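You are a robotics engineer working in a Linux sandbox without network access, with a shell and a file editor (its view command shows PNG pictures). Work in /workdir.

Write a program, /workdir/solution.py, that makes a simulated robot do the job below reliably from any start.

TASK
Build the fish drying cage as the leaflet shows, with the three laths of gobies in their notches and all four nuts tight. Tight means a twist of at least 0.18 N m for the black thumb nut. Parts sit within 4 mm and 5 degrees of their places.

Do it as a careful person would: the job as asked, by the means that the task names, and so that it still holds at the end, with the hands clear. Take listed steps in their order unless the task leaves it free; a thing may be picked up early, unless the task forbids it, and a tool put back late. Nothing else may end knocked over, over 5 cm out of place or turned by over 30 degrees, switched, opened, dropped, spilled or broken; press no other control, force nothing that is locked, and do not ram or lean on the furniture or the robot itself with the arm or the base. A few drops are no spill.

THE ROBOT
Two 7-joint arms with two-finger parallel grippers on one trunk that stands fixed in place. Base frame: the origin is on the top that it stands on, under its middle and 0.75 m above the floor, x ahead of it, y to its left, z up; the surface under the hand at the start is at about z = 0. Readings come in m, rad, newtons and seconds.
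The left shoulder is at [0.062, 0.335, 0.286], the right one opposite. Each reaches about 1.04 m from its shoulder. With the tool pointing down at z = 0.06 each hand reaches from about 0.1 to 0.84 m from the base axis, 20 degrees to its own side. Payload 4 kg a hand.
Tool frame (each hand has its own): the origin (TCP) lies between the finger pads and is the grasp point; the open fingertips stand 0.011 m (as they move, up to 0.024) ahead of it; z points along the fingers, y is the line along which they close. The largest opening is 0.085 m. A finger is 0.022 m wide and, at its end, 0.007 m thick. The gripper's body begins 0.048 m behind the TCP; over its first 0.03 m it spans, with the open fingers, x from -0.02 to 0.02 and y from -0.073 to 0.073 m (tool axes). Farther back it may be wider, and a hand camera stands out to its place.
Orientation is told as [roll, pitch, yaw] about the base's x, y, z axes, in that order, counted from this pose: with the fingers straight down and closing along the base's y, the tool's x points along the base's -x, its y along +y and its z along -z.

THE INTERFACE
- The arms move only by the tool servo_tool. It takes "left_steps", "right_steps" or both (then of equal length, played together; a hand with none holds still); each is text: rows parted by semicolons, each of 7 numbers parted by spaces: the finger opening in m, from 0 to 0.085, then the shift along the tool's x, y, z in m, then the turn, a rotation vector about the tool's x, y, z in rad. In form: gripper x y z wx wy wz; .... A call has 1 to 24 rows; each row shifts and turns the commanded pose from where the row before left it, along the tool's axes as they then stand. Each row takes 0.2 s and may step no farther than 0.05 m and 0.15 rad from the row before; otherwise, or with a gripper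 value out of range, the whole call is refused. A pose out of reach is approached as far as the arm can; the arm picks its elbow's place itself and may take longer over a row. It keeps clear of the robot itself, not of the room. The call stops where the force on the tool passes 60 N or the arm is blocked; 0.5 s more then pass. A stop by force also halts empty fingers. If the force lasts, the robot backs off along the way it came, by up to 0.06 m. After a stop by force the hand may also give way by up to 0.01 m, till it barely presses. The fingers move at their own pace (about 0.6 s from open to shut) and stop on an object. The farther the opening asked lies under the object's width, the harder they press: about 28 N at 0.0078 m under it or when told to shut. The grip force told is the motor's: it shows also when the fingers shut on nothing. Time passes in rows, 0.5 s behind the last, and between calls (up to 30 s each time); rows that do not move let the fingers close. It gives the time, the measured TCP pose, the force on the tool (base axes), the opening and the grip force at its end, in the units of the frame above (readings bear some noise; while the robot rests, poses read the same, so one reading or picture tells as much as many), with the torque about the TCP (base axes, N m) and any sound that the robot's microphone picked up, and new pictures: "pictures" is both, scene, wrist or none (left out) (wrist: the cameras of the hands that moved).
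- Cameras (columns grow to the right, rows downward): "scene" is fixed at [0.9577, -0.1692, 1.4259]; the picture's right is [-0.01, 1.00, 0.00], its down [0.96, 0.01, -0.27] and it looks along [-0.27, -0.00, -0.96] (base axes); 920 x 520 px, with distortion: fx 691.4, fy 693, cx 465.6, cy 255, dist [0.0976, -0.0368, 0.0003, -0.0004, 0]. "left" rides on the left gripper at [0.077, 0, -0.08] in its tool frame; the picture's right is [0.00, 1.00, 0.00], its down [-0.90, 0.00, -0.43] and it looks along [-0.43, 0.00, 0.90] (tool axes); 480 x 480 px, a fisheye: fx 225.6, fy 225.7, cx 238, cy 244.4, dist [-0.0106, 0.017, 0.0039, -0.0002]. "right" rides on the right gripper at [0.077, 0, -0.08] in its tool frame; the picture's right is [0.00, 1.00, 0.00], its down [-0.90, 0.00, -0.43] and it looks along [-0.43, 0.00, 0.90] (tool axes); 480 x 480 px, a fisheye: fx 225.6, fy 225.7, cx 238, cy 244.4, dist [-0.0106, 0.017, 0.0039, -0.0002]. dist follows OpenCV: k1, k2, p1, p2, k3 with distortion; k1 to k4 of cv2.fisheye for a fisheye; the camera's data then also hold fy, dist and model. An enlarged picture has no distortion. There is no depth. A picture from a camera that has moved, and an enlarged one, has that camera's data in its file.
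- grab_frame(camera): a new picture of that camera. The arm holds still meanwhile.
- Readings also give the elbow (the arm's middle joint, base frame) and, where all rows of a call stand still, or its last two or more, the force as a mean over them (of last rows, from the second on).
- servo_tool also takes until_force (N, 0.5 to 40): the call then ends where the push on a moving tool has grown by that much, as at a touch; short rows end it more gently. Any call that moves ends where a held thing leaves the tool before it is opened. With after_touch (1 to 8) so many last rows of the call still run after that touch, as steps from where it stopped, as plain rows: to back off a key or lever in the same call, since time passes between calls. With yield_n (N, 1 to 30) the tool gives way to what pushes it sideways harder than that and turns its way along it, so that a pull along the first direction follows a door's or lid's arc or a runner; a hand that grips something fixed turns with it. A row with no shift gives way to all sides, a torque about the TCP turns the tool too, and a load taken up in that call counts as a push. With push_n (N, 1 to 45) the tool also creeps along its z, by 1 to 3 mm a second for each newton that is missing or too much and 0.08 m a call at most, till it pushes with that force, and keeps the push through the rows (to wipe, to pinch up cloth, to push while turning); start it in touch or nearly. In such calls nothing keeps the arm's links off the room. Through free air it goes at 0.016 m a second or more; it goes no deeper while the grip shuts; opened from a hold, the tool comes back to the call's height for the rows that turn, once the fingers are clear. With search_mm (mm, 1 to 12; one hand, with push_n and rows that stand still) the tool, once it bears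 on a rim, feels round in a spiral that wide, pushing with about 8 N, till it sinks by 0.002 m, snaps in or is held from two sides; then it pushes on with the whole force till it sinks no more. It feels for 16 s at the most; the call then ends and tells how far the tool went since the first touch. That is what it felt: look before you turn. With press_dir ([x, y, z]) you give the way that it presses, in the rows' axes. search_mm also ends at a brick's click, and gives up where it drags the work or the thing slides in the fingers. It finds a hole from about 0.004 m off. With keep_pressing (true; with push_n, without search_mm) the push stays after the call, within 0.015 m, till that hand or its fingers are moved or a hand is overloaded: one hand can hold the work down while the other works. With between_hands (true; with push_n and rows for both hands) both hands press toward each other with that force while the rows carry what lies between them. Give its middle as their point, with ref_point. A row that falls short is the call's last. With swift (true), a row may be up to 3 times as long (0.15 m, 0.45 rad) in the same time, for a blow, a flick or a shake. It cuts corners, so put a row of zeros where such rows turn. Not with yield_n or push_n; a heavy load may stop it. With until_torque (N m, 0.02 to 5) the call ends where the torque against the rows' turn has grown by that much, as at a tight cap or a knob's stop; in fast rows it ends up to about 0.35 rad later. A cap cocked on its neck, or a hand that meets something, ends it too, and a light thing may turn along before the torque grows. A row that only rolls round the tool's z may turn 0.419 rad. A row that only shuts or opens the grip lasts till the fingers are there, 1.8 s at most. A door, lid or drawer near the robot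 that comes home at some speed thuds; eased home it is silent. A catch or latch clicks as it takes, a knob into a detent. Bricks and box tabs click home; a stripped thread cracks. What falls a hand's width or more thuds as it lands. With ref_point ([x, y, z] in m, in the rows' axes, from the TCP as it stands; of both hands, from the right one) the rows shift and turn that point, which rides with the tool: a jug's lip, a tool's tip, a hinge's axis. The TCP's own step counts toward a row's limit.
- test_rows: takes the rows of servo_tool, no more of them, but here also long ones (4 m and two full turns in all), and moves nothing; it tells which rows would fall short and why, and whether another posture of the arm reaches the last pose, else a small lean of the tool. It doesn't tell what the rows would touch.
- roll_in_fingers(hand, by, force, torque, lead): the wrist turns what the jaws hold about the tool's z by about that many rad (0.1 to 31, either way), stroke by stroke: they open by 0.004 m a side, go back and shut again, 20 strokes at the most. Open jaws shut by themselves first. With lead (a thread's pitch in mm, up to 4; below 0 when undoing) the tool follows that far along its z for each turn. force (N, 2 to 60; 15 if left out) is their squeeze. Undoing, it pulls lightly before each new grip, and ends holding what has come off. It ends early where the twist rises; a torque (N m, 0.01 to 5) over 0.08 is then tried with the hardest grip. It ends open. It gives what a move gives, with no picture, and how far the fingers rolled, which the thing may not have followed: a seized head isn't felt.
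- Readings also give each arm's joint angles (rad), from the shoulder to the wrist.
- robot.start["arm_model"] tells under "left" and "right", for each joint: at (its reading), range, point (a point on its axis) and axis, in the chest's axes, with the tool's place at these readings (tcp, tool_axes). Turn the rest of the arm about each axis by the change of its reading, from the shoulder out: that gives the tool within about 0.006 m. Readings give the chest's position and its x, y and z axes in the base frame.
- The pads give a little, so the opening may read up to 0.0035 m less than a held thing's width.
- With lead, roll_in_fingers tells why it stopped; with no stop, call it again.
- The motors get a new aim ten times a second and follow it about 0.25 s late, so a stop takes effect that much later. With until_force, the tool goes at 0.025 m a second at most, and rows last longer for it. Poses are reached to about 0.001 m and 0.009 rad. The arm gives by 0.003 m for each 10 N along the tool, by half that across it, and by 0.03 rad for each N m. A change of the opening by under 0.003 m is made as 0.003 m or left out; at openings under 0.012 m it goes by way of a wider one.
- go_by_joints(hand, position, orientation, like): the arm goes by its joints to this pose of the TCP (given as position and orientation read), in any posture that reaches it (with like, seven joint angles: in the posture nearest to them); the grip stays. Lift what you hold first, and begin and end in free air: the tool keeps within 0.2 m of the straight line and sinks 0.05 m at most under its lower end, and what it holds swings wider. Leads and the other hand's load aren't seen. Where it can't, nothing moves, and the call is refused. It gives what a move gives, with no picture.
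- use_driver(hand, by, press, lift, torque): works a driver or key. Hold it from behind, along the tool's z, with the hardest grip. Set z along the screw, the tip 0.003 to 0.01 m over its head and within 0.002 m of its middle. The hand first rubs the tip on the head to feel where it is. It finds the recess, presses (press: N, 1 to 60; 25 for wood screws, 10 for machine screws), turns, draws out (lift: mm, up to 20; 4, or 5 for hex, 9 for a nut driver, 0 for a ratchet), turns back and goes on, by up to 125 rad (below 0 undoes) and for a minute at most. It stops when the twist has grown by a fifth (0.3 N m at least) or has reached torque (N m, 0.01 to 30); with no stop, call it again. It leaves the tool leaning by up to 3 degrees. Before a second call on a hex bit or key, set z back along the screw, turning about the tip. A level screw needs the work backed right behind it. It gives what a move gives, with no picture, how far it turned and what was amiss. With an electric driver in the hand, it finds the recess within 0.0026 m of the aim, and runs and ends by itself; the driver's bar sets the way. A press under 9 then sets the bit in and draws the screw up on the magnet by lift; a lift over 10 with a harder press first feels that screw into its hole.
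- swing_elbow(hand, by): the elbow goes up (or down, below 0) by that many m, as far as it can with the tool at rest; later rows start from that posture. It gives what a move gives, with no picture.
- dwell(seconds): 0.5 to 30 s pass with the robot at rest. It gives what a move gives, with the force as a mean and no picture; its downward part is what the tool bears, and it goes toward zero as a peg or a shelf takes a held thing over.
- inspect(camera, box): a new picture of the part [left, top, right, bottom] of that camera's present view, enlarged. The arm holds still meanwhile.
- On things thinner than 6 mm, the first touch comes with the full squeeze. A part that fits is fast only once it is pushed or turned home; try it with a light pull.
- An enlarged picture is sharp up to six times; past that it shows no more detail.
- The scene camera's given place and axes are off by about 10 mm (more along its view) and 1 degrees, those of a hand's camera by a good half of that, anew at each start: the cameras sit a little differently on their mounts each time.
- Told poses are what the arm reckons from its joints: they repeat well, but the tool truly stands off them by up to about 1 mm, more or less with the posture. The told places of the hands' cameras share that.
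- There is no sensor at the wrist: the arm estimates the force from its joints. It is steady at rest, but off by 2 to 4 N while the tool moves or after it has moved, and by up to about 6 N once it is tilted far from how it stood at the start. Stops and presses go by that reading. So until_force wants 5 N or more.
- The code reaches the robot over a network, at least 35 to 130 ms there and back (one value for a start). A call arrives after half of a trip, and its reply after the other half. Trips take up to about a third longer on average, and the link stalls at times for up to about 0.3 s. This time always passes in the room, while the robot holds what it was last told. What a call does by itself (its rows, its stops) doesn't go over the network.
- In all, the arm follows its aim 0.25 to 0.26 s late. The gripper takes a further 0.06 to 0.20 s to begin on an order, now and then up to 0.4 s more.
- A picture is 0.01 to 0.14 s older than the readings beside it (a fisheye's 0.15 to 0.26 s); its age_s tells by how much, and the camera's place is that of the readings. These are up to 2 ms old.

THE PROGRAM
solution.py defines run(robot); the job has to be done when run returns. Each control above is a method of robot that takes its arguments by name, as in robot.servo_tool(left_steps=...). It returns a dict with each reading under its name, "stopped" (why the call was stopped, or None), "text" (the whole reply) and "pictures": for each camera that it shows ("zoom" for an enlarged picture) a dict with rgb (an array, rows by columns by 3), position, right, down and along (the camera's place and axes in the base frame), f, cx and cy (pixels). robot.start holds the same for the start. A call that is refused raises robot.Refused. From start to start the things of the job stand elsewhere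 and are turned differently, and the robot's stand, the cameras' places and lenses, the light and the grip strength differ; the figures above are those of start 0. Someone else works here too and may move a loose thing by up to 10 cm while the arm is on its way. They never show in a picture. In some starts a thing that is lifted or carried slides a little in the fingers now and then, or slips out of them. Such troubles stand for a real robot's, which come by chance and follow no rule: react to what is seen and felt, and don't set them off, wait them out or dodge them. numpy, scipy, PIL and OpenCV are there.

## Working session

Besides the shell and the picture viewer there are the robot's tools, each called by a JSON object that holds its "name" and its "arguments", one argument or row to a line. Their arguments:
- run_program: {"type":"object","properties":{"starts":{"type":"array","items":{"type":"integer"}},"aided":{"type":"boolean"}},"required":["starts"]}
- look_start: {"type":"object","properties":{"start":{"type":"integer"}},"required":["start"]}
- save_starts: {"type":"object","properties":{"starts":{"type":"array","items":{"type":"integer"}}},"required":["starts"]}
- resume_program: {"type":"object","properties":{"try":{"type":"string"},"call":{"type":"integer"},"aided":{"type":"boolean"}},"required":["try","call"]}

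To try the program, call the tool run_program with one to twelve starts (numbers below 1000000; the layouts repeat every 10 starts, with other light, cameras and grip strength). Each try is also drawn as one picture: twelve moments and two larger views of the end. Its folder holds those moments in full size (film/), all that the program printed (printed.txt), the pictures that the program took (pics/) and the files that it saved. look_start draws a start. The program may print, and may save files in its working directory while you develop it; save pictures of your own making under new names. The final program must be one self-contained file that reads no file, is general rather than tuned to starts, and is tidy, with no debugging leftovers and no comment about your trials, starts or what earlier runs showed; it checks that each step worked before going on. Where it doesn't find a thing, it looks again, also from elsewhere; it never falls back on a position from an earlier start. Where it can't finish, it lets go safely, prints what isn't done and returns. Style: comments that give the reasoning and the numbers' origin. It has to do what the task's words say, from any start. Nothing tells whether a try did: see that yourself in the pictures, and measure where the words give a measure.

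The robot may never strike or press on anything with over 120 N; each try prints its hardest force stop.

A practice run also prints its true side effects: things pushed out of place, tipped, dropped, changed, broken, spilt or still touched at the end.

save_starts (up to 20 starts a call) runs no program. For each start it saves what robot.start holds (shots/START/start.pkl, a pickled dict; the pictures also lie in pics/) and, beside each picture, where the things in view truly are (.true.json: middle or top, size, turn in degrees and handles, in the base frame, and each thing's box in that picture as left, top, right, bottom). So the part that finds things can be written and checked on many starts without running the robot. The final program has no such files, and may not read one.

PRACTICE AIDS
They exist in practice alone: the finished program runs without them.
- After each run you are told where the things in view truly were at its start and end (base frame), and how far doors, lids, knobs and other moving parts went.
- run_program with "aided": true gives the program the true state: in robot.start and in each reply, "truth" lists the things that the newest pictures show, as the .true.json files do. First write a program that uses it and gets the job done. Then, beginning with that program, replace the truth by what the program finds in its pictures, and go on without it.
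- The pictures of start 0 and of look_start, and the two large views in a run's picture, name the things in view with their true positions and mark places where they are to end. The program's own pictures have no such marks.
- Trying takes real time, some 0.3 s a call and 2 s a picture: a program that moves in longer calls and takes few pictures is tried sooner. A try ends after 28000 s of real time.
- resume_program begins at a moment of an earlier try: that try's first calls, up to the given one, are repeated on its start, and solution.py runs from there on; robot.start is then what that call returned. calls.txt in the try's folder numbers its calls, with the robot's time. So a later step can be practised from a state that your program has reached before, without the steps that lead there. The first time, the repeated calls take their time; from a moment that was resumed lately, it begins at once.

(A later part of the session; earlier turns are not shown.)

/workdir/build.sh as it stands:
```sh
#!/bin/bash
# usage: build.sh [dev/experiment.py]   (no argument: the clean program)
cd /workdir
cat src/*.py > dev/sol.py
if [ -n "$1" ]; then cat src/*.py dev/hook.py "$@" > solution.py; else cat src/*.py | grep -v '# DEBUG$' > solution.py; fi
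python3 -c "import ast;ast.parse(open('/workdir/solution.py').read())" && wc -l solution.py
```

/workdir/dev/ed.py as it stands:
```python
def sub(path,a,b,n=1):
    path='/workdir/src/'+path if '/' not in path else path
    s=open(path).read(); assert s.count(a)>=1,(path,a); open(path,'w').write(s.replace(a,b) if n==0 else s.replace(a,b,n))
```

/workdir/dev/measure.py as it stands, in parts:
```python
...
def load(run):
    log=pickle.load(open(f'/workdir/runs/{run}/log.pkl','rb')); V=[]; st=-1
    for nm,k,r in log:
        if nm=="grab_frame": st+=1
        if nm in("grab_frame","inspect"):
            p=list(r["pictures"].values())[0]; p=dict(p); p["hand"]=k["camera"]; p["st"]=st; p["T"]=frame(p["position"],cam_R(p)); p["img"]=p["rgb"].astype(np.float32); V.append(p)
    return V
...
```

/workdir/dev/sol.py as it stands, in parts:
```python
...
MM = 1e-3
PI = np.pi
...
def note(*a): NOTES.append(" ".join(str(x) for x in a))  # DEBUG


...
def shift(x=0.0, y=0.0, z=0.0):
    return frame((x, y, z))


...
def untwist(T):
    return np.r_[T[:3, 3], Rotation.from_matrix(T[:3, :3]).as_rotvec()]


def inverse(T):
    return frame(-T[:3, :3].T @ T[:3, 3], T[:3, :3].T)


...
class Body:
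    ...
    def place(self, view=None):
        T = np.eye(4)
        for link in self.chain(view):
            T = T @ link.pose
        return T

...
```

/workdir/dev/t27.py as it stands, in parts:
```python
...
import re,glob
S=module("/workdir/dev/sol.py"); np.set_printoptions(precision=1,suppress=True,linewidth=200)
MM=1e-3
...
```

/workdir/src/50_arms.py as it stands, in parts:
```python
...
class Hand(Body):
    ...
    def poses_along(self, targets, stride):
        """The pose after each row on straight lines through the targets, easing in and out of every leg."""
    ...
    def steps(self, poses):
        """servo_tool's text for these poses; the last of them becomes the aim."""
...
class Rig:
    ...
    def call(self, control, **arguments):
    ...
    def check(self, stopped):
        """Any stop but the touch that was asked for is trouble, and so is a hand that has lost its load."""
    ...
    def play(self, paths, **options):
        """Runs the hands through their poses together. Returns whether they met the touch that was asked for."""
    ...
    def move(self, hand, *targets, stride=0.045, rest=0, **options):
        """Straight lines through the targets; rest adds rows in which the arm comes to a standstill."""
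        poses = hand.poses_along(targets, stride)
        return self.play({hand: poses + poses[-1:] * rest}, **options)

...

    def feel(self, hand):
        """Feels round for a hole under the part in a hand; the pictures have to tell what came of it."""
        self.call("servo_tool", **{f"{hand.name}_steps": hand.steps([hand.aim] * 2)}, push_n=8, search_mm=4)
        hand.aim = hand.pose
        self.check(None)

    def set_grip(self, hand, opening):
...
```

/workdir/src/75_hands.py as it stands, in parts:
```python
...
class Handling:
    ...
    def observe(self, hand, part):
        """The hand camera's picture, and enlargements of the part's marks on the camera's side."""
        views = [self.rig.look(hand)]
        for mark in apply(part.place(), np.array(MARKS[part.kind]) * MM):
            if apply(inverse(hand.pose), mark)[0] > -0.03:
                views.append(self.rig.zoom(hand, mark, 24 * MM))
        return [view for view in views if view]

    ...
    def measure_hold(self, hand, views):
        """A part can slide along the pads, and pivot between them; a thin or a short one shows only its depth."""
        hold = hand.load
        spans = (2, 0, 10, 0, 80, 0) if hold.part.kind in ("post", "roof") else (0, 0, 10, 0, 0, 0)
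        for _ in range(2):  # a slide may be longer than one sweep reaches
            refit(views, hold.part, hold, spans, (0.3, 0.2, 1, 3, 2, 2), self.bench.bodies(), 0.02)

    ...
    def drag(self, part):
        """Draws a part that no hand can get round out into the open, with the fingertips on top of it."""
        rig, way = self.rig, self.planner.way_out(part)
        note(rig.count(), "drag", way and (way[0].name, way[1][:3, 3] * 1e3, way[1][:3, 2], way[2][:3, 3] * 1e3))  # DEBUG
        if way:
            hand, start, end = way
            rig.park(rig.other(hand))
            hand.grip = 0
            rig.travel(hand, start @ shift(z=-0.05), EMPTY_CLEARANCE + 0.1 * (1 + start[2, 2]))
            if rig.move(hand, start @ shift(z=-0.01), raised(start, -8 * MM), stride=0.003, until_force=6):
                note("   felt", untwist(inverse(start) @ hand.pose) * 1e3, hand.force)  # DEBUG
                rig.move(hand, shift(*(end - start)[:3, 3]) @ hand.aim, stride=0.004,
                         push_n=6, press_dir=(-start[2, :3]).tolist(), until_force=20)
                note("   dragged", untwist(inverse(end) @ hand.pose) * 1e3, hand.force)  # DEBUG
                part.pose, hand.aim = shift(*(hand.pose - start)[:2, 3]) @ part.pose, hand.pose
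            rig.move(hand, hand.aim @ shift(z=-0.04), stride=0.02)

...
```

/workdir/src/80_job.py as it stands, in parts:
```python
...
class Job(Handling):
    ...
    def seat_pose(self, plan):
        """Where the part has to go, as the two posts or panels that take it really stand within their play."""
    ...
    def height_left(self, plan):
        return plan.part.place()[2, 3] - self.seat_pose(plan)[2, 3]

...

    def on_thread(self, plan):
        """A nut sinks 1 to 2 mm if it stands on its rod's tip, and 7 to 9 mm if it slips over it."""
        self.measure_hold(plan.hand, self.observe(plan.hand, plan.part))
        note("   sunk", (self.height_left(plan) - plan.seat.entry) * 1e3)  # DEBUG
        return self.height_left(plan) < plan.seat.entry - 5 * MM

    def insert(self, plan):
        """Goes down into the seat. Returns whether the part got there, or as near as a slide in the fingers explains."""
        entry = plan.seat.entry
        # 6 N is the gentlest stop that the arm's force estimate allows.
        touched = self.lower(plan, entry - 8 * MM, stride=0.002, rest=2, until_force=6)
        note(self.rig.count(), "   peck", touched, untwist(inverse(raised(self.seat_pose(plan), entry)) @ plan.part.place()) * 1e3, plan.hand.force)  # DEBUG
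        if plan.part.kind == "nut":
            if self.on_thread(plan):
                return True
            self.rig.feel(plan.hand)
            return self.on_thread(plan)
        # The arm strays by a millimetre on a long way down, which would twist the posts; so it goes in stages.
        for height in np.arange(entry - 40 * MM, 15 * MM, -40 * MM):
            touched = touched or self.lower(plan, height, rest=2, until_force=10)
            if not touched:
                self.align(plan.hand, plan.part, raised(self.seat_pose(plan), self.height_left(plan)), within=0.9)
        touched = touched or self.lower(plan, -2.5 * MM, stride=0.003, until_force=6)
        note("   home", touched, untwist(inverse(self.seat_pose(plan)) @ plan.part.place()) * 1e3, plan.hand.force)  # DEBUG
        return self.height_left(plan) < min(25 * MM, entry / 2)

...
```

{"name": "resume_program", "arguments": {
  "try": "020_start49",
  "call": 614,
  "aided": true
}}

```text
start 49: the program ran to its end; ended at 885 s after 91 calls; force stops 0; side effects: cage nut1 is still touched; picture: runs/035_start49/film.png
truly, at the start (base frame, m): grooved post middle [0.608, -0.28, 0.076], turned 90.0 degrees; grooved post middle [0.608, -0.21, 0.076], turned 180.0 degrees; grooved post middle [0.608, -0.14, 0.076], turned 90.0 degrees; grooved post middle [0.608, -0.07, 0.076], turned 180.0 degrees; long gauze panel middle [0.424, -0.465, 0.074], turned 90.0 degrees; long gauze panel middle [0.499, -0.465, 0.074], turned 90.0 degrees; short gauze panel middle [0.572, -0.445, 0.075], turned 90.0 degrees; short gauze panel middle [0.647, -0.445, 0.075], turned 90.0 degrees; lath of gobies middle [0.675, 0.11, 0.07], turned 180.0 degrees; lath of gobies middle [0.63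, 0.11, 0.07], turned 180.0 degrees; lath of gobies middle [0.585, 0.11, 0.07], turned 180.0 degrees; cage roof middle [0.46, 0.11, 0.025], turned 90.0 degrees; black thumb nut middle [0.67, -0.28, 0.016], turned 90.0 degrees; black thumb nut middle [0.67, -0.21, 0.016], turned 90.0 degrees; black thumb nut middle [0.67, -0.14, 0.016], turned 90.0 degrees; black thumb nut middle [0.67, -0.07, 0.016], turned 90.0 degrees
truly, at the end (base frame, m): grooved post middle [0.533, -0.269, 0.096], turned 91.0 degrees; grooved post middle [0.528, -0.069, 0.104], turned -179.0 degrees; grooved post middle [0.404, -0.272, 0.1], turned 0.0 degrees; grooved post middle [0.399, -0.073, 0.108], turned -88.0 degrees; long gauze panel middle [0.402, -0.173, 0.103], turned -88.0 degrees; long gauze panel middle [0.531, -0.169, 0.099], turned -88.0 degrees; short gauze panel middle [0.463, -0.071, 0.105], turned -178.0 degrees; short gauze panel middle [0.469, -0.271, 0.097], turned -179.0 degrees; lath of gobies middle [0.467, -0.172, 0.113], turned -88.0 degrees; lath of gobies middle [0.469, -0.226, 0.111], turned 92.0 degrees; lath of gobies middle [0.465, -0.117, 0.116], turned -88.0 degrees; cage roof middle [0.47, -0.174, 0.186], turned 91.0 degrees; black thumb nut middle [0.402, -0.076, 0.198], turned 121.0 degrees; black thumb nut middle [0.67, -0.21, 0.016], turned 90.0 degrees; black thumb nut middle [0.67, -0.14, 0.016], turned 90.0 degrees; black thumb nut middle [0.67, -0.07, 0.016], turned 90.0 degrees
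<run_path>.Trouble: the base is not where it was
real s 202 cpu 24 {'dwell': 1, 'servo_tool': 132, 'grab_frame': 39, 'inspect': 8} calls 92
```

```bash
cd /workdir; grep -a "TRIAL\|STOP" runs/035_start49/notes.txt | cut -c1-260
```

```text
   call 31 servo_tool STOP stopped in row 9 (right hand): touch | t: 806.3
TRIAL #31 ('roll', 8) [ 2.  -0.9] -1.3 [0.  0.1 2. ] -> -1.6 [ 2.7 -0.3] [ 0.4 -0.5  7.9] 4.8s base [0.  0.3] hold 0.0
   call 42 servo_tool STOP stopped in row 8 (right hand): touch | t: 822.3
TRIAL #42 ('ring', 6, (1.2, 2.2)) [0.9 1. ] -1.7 [ 0.4 -0.3  2.3] -1.6 -7.2 -> -7.2 [-0.3 -0.5] [-2.3 -2.4  2.4] 5.6s base [-0.1 -0.1] hold 0.1
   call 56 servo_tool STOP stopped in row 10 (right hand): touch | t: 840.4
TRIAL #56 ('yield', 10, 2) [-0.3  0.4] -2.6 [-1.4  0.2  0.4] -> -9.6 [-0.9 -0.9] [-1.4 -1.1  8.6] 2.6s base [-1.1 -0.5] hold 0.1
   call 65 servo_tool STOP stopped in row 9 (right hand): touch | t: 852.9
   call 66 servo_tool STOP stopped in row 2 (right hand): it sank and bears again, or is held from two sides; the commanded pose is now the measured one | t: 855.6 / the right tool went since the first touch: [-0.0003, -0.0007, -0.0066]
TRIAL #65 ('feel', 8, 2) [-0.9 -0.4] -2.9 [-1.  -0.9  2.3] -> -9.6 [-1.2 -1. ] [-0.2  0.2  3.4] 2.7s base [-0.7 -0.6] hold 0.2
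TRIAL #78 ('star', 0, (1.4, 2.4)) [-0.6 -1.4] -8.3 [-2.2 -0.2  2.1] base [ 0.4 -0.4] hold 0.2
   call 86 servo_tool STOP stopped in row 9 (right hand): touch | t: 877.6
TRIAL #86 ('roll', 8) [-1.3 -0.3] -2.9 [ 0.6 -0.7  0.9] -> -10.1 [0.4 0.8] [ 1.1 -0.3  6.6] 4.8s base [-1.6 -2.8] hold -1.1
```

```bash
cd /workdir && (echo 'RUN, CALL = "020_start49", 614; TRIALS = [(r, 2.4*i+1.1*j, how) for i, r in enumerate((1,1,0.8,1.4,1,1.4,2,1,1.4,2)) for j, how in enumerate([("ring",6,(1.2,2.2)),("yield",10,2),("feel",8,2),("star",0,(1.4,2.4))])]'; cat dev/exp_nut3.py) > /tmp/e.py; ./build.sh /tmp/e.py
```

```text
2562 solution.py
```

{"name": "resume_program", "arguments": {
  "try": "020_start49",
  "call": 614,
  "aided": true
}}

```text
start 49: the program ran to its end; ended at 1252 s after 355 calls; force stops 0; side effects: cage nut1 is still touched; picture: runs/036_start49/film.png
truly, at the start (base frame, m): grooved post middle [0.608, -0.28, 0.076], turned 90.0 degrees; grooved post middle [0.608, -0.21, 0.076], turned 180.0 degrees; grooved post middle [0.608, -0.14, 0.076], turned 90.0 degrees; grooved post middle [0.608, -0.07, 0.076], turned 180.0 degrees; long gauze panel middle [0.424, -0.465, 0.074], turned 90.0 degrees; long gauze panel middle [0.499, -0.465, 0.074], turned 90.0 degrees; short gauze panel middle [0.572, -0.445, 0.075], turned 90.0 degrees; short gauze panel middle [0.647, -0.445, 0.075], turned 90.0 degrees; lath of gobies middle [0.675, 0.11, 0.07], turned 180.0 degrees; lath of gobies middle [0.63, 0.11, 0.07], turned 180.0 degrees; lath of gobies middle [0.585, 0.11, 0.07], turned 180.0 degrees; cage roof middle [0.46, 0.11, 0.025], turned 90.0 degrees; black thumb nut middle [0.67, -0.28, 0.016], turned 90.0 degrees; black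 thumb nut middle [0.67, -0.21, 0.016], turned 90.0 degrees; black thumb nut middle [0.67, -0.14, 0.016], turned 90.0 degrees; black thumb nut middle [0.67, -0.07, 0.016], turned 90.0 degrees
truly, at the end (base frame, m): grooved post middle [0.515, -0.241, 0.096], turned 88.0 degrees; grooved post middle [0.521, -0.041, 0.109], turned 179.0 degrees; grooved post middle [0.391, -0.038, 0.114], turned -91.0 degrees; long gauze panel middle [0.519, -0.14, 0.102], turned -92.0 degrees; short gauze panel middle [0.457, -0.04, 0.11], turned 179.0 degrees; lath of gobies middle [0.456, -0.085, 0.12], turned -91.0 degrees; cage roof middle [0.457, -0.144, 0.189], turned 89.0 degrees; black thumb nut middle [0.394, -0.045, 0.204], turned 131.0 degrees; black thumb nut middle [0.67, -0.21, 0.016], turned 90.0 degrees; black thumb nut middle [0.67, -0.14, 0.016], turned 90.0 degrees; black thumb nut middle [0.67, -0.07, 0.016], turned 90.0 degrees; cage floor middle [0.454, -0.14, 0.106], turned 88.0 degrees; fish drying cage leaflet middle [0.216, 0.063, 0.133], turned 91.0 degrees; fish board middle [0.535, -0.175, 0.058], turned 90.0 degrees
<run_path>.Trouble: the base is not where it was
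real s 962 cpu 93 {'dwell': 1, 'servo_tool': 668, 'grab_frame': 178, 'inspect': 26} calls 356
```

```bash
cd /workdir; grep -a "TRIAL\|STOP" runs/036_start49/notes.txt | grep -av ": touch" | cut -c1-230
```

```text
TRIAL #25 ('ring', 6, (1.2, 2.2)) [1.2 0.7] -1.4 [-1.2 -0.2  2. ] -2.9 -2.9 -> -2.9 [ 0.2 -0.2] [-4.3 -4.1  5.5] 5.6s base [0.1 0. ] hold 0.6
TRIAL #35 ('yield', 10, 2) [0.7 0.4] -2.1 [-0.1 -0.7  2.8] -> -7.0 [-0.5 -0.2] [0.1 0.1 0.1] 2.6s base [-0.5 -0.1] hold 0.6
   call 49 servo_tool STOP stopped in row 2 (right hand): it sank and bears again, or is held from two sides; the commanded pose is now the measured one | t: 837.2 / the right tool went since the first touch: [-0.0008, -0.0005, -0
TRIAL #48 ('feel', 8, 2) [0.3 0.3] -2.7 [-0.6  0.1  2.8] -> -9.4 [-0.4 -0.3] [-0.1  0.6  2.1] 3.0s base [-0.4 -0.1] hold 0.5
TRIAL #61 ('star', 0, (1.4, 2.4)) [-0.2  0.8] -2.7 [ 0.8 -1.4  1. ] -2.9 (-3.0) -2.6 (-2.8) -> -2.8 [-0.4  0.4] [-2.2 -0.5  1.6] 8.3s base [0.1 0.2] hold 0.5
TRIAL #71 ('ring', 6, (1.2, 2.2)) [0.2 0.5] -2.3 [-1.8 -0.6  2.9] -7.5 -> -7.5 [-0.2 -0.1] [-2.  -3.2  3.6] 2.8s base [-0.   0.1] hold 0.5
TRIAL #80 ('yield', 10, 2) [-0.7  0.1] -3.1 [-1.7 -0.4  1.4] -> -9.7 [-1.1 -0.7] [-2.2 -2.5  8.5] 2.5s base [-0.7 -0.3] hold 0.5
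TRIAL #89 ('feel', 8, 2) [-0.3 -1. ] -7.9 [-0.9  1.4  0.2] base [0.1 0.1] hold 0.5
TRIAL #99 ('star', 0, (1.4, 2.4)) [0.3 0. ] -2.1 [-0.4 -1.2  2. ] -1.9 (-3.0) -1.8 (-1.7) -> -1.7 [ 1.2 -0.5] [-1.3  0.   2.9] 8.6s base [ 0.1 -0.1] hold 0.6
TRIAL #111 ('ring', 6, (1.2, 2.2)) [-0.4 -0.9] -2.9 [0.  0.2 0.9] -9.6 -> -9.6 [-1.2 -0.7] [-5.3 -2.1  5.2] 2.7s base [-0.2  0.1] hold 0.7
TRIAL #120 ('yield', 10, 2) [ 1.2 -0.2] -1.9 [-0.7 -0.3  2.5] -> -9.8 [-0.6 -0.8] [-1.4  3.1 -0.8] 2.6s base [-0.1 -0.1] hold 0.7
   call 130 servo_tool STOP stopped in row 2 (right hand): it sank and bears again, or is held from two sides; the commanded pose is now the measured one | t: 950.7 / the right tool went since the first touch: [-0.0015, -0.0012, -
TRIAL #129 ('feel', 8, 2) [0.5 0.5] -2.1 [-0.7 -1.7  0.9] -> -9.7 [-1.1 -0.5] [-0.5  0.2  1.1] 3.7s base [-5.8  7.3] hold 1.0
TRIAL #138 ('star', 0, (1.4, 2.4)) [ 0.3 -0.6] -7.9 [ 0.8 -2.6  1.2] base [0.8 0.7] hold 1.0
TRIAL #146 ('ring', 6, (1.2, 2.2)) [1.3 1.1] -1.4 [ 1.4 -1.5  1.9] -1.3 -7.7 -> -7.7 [ 0.5 -0.7] [-1.7 -2.7  1.6] 5.5s base [-0. -0.] hold 0.9
TRIAL #156 ('yield', 10, 2) [-0.3  1.5] -1.0 [-0.1  0.3  4.1] -> -1.2 [-0.1  1.5] [0.4 0.4 8.9] 2.6s base [0.2 0.6] hold 0.9
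   call 166 servo_tool STOP None | t: 1013.9 / the right tool went since the first touch: [0.0, 0.0002, -0.0004]
TRIAL #165 ('feel', 8, 2) [-1.9 -0.8] -1.0 [ 0.3 -1.1  2.9] -> -9.6 [-0.1 -1. ] [-1.9 -2.   9.5] 17.8s base [-4.4  8.5] hold 1.2
TRIAL #178 ('star', 0, (1.4, 2.4)) [-0.9 -1. ] -8.5 [-2.   2.3  1.4] base [0.3 0.6] hold 1.3
TRIAL #190 ('ring', 6, (1.2, 2.2)) [-1.2 -0.9] -9.3 [-0.2 -3.   1.8] base [-0.4  0.1] hold 1.6
TRIAL #202 ('yield', 10, 2) [-0.4 -0.9] -2.7 [-2.4 -0.5 -0.1] -> -9.5 [-1.3 -1.3] [-2.8 -2.6 10.5] 2.6s base [-0.  -0.1] hold 1.7
   call 214 servo_tool STOP stopped in row 2 (right hand): it sank and bears again, or is held from two sides; the commanded pose is now the measured one | t: 1069.4 / the right tool went since the first touch: [-0.0015, -0.0001, 
TRIAL #213 ('feel', 8, 2) [-0.1 -1.1] -2.5 [-1.2 -1.4  1.1] -> -9.7 [-1.2 -1.3] [-1.5 -0.3  1. ] 2.8s base [-0.4 -0.4] hold 1.7
TRIAL #226 ('star', 0, (1.4, 2.4)) [1.1 0.8] -1.5 [-1.3  0.   2.1] -1.5 (-1.5) -1.5 (-1.5) -> -1.5 [0.9 1.3] [0.3 0.9 2.4] 8.4s base [0.2 0.1] hold 1.7
TRIAL #242 ('ring', 6, (1.2, 2.2)) [ 0.8 -1.5] -1.6 [-0.5 -0.5  0.7] -1.6 -9.6 -> -9.6 [-0.9 -0.9] [-3.4  0.5  4.6] 5.6s base [ 0.1 -0.4] hold 1.8
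TRIAL #254 ('yield', 10, 2) [0.7 0.6] -1.4 [-0.7  1.1  2.6] -> -1.6 [1.7 0.9] [-0.8  0.8 10.3] 2.6s base [ 0.2 -0.1] hold 1.8
   call 268 servo_tool STOP stopped in row 2 (right hand): it sank and bears again, or is held from two sides; the commanded pose is now the measured one | t: 1137.5 / the right tool went since the first touch: [-0.0029, -0.0021, 
TRIAL #267 ('feel', 8, 2) [0.8 0.7] -1.6 [-0.5 -1.4  3.1] -> -9.9 [-1.9 -1.2] [0.8 0.  1.9] 5.2s base [-5.5  5.9] hold 2.4
TRIAL #276 ('star', 0, (1.4, 2.4)) [-1.5  0.7] -1.0 [-0.7 -1.   1.2] -1.2 (-1.2) -1.2 (-3.3) -> -3.3 [-0.3 -0.8] [ 1.9 -1.4 -1.6] 8.3s base [0.6 0.8] hold 2.4
TRIAL #288 ('ring', 6, (1.2, 2.2)) [0.2 1.8] -1.0 [-1.1 -0.2  1.1] -1.5 -1.9 -> -1.9 [0.6 0.3] [-0.3 -2.   5.1] 5.5s base [-0.1 -0.1] hold 2.2
TRIAL #298 ('yield', 10, 2) [-1.8  0.6] -1.0 [ 0.3 -0.2  0.8] -> -6.1 [-0.2 -0.6] [ 3.2 -0.9  1.3] 2.6s base [ 0.  -0.1] hold 1.9
TRIAL #307 ('feel', 8, 2) [-0.2 -1.3] -8.5 [2.8 0.4 3.1] base [-0.4  0.3] hold 2.0
TRIAL #319 ('star', 0, (1.4, 2.4)) [ 0.9 -2.2] -2.6 [-0.8  0.1  1.5] -2.1 (-3.5) -1.7 (-2.0) -> -2.0 [ 1.4 -2.8] [-2.   0.5  1.9] 8.4s base [ 0.1 -0. ] hold 2.0
TRIAL #331 ('ring', 6, (1.2, 2.2)) [ 0.2 -0.9] -8.1 [ 0.8 -1.   1.6] base [0.2 0. ] hold 2.0
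TRIAL #339 ('yield', 10, 2) [ 0.9 -0.6] -2.6 [-1.3 -0.6  1.2] -> -9.4 [ 0. -1.] [-2.3 -2.5 10. ] 2.6s base [-0.3 -0.4] hold 2.4
   call 351 servo_tool STOP stopped in row 2 (right hand): it sank and bears again, or is held from two sides; the commanded pose is now the measured one | t: 1249.2 / the right tool went since the first touch: [-0.0008, -0.0004, 
TRIAL #350 ('feel', 8, 2) [ 0.8 -0.3] -2.7 [-0.2 -0.7  1.7] -> -9.7 [ 0.  -0.6] [-0.7 -0.3  2.2] 3.6s base [-0.5 -5.4] hold 3.1
```

```bash
cd /workdir && python3 - <<'E'
import pickle,numpy as np
np.set_printoptions(precision=1,suppress=True)
for run in ('035_start49','036_start49'):
    log=pickle.load(open(f'runs/{run}/log.pkl','rb'))
    for i,(n,k,r) in enumerate(log):
        if 'push_n' in k:
            j=i-1
            while 'right_position' not in log[j][2]: j-=1
            a=log[j][2]
            d=np.array(r['right_orientation'])-a['right_orientation']; d=(d+np.pi)%(2*np.pi)-np.pi
            print(i,'yield' if 'yield_n' in k else 'feel' if 'search_mm' in k else 'ring', (np.array(r['right_position'])-a['right_position'])*1e3, d*1e3, r['stopped'] and r['stopped'][:40])
E
```

```text
32 ring [ 0.6  0.6 -0.3] [ 2.  2. -4.] None
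43 ring [ 0.6 -0.1  0.1] [0. 0. 0.] None
44 ring [-1.8 -1.3 -5.6] [ 1. -3.  0.] None
57 yield [-0.6 -1.3 -7. ] [-3.  0.  0.] None
66 feel [-0.2 -0.6 -6.7] [-5. -2.  0.] stopped in row 2 (right hand): it sank a
87 ring [ 1.7  1.1 -7.2] [ 2. -1.  2.] None
26 ring [-0.9 -1.1 -1.5] [-2. -1.  0.] None
27 ring [-0.1  0.4  0. ] [ 7. -2.  2.] None
36 yield [-1.2 -0.6 -4.9] [0. 0. 0.] None
49 feel [-0.7 -0.5 -6.7] [ 2. -4. -9.] stopped in row 2 (right hand): it sank a
72 ring [-0.3 -0.5 -5.2] [ 0. -3.  0.] None
81 yield [ 0.1 -0.6 -6.6] [ -7. -18.   7.] None
112 ring [-0.7  0.2 -6.7] [-2. -2.  0.] None
121 yield [-1.8 -0.6 -7.9] [0. 0. 0.] None
130 feel [-1.6 -1.1 -7.6] [2. 2. 0.] stopped in row 2 (right hand): it sank a
147 ring [0.7 0.2 0.1] [0. 4. 0.] None
148 ring [-1.4 -1.9 -6.4] [ 2. -8. -1.] None
157 yield [ 0.1 -0.1 -0.2] [0. 4. 0.] None
166 feel [ 1.8 -0.1 -8.6] [  2.  -2. -21.] None
203 yield [-0.7 -0.2 -6.8] [-1. -9.  1.] None
214 feel [-1.  -0.2 -7.2] [-3.  0.  0.] stopped in row 2 (right hand): it sank a
243 ring [1.  0.8 0. ] [0. 0. 0.] None
244 ring [-2.6 -0.3 -8. ] [-5. -2.  1.] None
255 yield [ 0.8  0.2 -0.2] [2. 6. 0.] None
268 feel [-2.7 -1.9 -8.3] [0. 0. 2.] stopped in row 2 (right hand): it sank a
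289 ring [ 0.8  0.9 -0.5] [2. 3. 0.] None
290 ring [-0.3 -2.2 -0.4] [ 0. -7.  0.] None
299 yield [ 1.5 -1.2 -5.1] [ 2.  4. -1.] None
340 yield [-0.9 -0.4 -6.8] [0. 0. 2.] None
351 feel [-0.8 -0.4 -7. ] [0. 4. 0.] stopped in row 2 (right hand): it sank a
```

```bash
cd /workdir && cat > /tmp/t.py <<'E'
import sys; sys.path.insert(0,'/workdir/dev')
from ed import sub
sub('50_arms.py','''    def feel(self, hand):
        """Feels round for a hole under the part in a hand; the pictures have to tell what came of it."""
        self.call("servo_tool", **{f"{hand.name}_steps": hand.steps([hand.aim] * 2)}, push_n=8, search_mm=4)
        hand.aim = hand.pose
        self.check(None)
''','''    def press(self, hand, poses, force, **options):
        """Runs a hand through poses while it pushes along its fingers; where it gets to becomes its aim."""
        self.play({hand: poses}, push_n=force, **options)
        hand.aim = hand.pose
''')
sub('80_job.py','''    def on_thread(self, plan):
        """A nut sinks 1 to 2 mm if it stands on its rod's tip, and 7 to 9 mm if it slips over it."""
        self.measure_hold(plan.hand, self.observe(plan.hand, plan.part))
        note("   sunk", (self.height_left(plan) - plan.seat.entry) * 1e3)  # DEBUG
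        return self.height_left(plan) < plan.seat.entry - 5 * MM
''','''    def start_nut(self, plan):
        """Works a nut that touches its rod's tip down to the thread; returns whether it got there.

        Under a push with a yielding wrist, the rod's rounded tip centres it from about 1.5 mm off. From farther off,
        it is first rubbed round in a circle; unlike a search by feel, that cannot drag the loose cage far.
        """
        rig, hand = self.rig, plan.hand
        for radius in (0, 2.2 * MM):
            if radius:
                circle = [shift(radius * np.cos(a), radius * np.sin(a)) @ hand.aim for a in PI * np.arange(9) / 4]
                rig.press(hand, circle + [hand.aim] * 2, 6)
                note("   circle", (self.height_left(plan) - plan.seat.entry) * 1e3)  # DEBUG
            rig.press(hand, [hand.aim] * 12, 10, yield_n=2)
            self.measure_hold(hand, self.observe(hand, plan.part))
            note("   sunk", (self.height_left(plan) - plan.seat.entry) * 1e3, untwist(inverse(self.seat_pose(plan)) @ plan.part.place()) * 1e3, hand.force)  # DEBUG
            if self.height_left(plan) < plan.seat.entry - 5 * MM:  # it sinks 1 to 3 mm on the tip, and 9 mm over it
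                return True
        return False
''')
sub('80_job.py','''            if self.on_thread(plan):
                return True
            self.rig.feel(plan.hand)
            return self.on_thread(plan)
''','''            return self.start_nut(plan)
''')
sub('75_hands.py','''                rig.move(hand, shift(*(end - start)[:3, 3]) @ hand.aim, stride=0.004,
                         push_n=6, press_dir=(-start[2, :3]).tolist(), until_force=20)
                note("   dragged", untwist(inverse(end) @ hand.pose) * 1e3, hand.force)  # DEBUG
                part.pose, hand.aim = shift(*(hand.pose - start)[:2, 3]) @ part.pose, hand.pose
''','''                poses = hand.poses_along([shift(*(end - start)[:3, 3]) @ hand.aim], 0.004)
                rig.press(hand, poses, 6, press_dir=(-start[2, :3]).tolist(), until_force=20)
                note("   dragged", untwist(inverse(end) @ hand.pose) * 1e3, hand.force)  # DEBUG
                part.pose = shift(*(hand.pose - start)[:2, 3]) @ part.pose
''')
sub('50_arms.py','"""Runs a hand through poses while it pushes along its fingers; where it gets to becomes its aim."""','"""Runs a hand through poses under a steady push; where it gets to becomes its aim."""')
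E
python3 /tmp/t.py && ./build.sh dev/exp_job.py
```

```text
2526 solution.py
```

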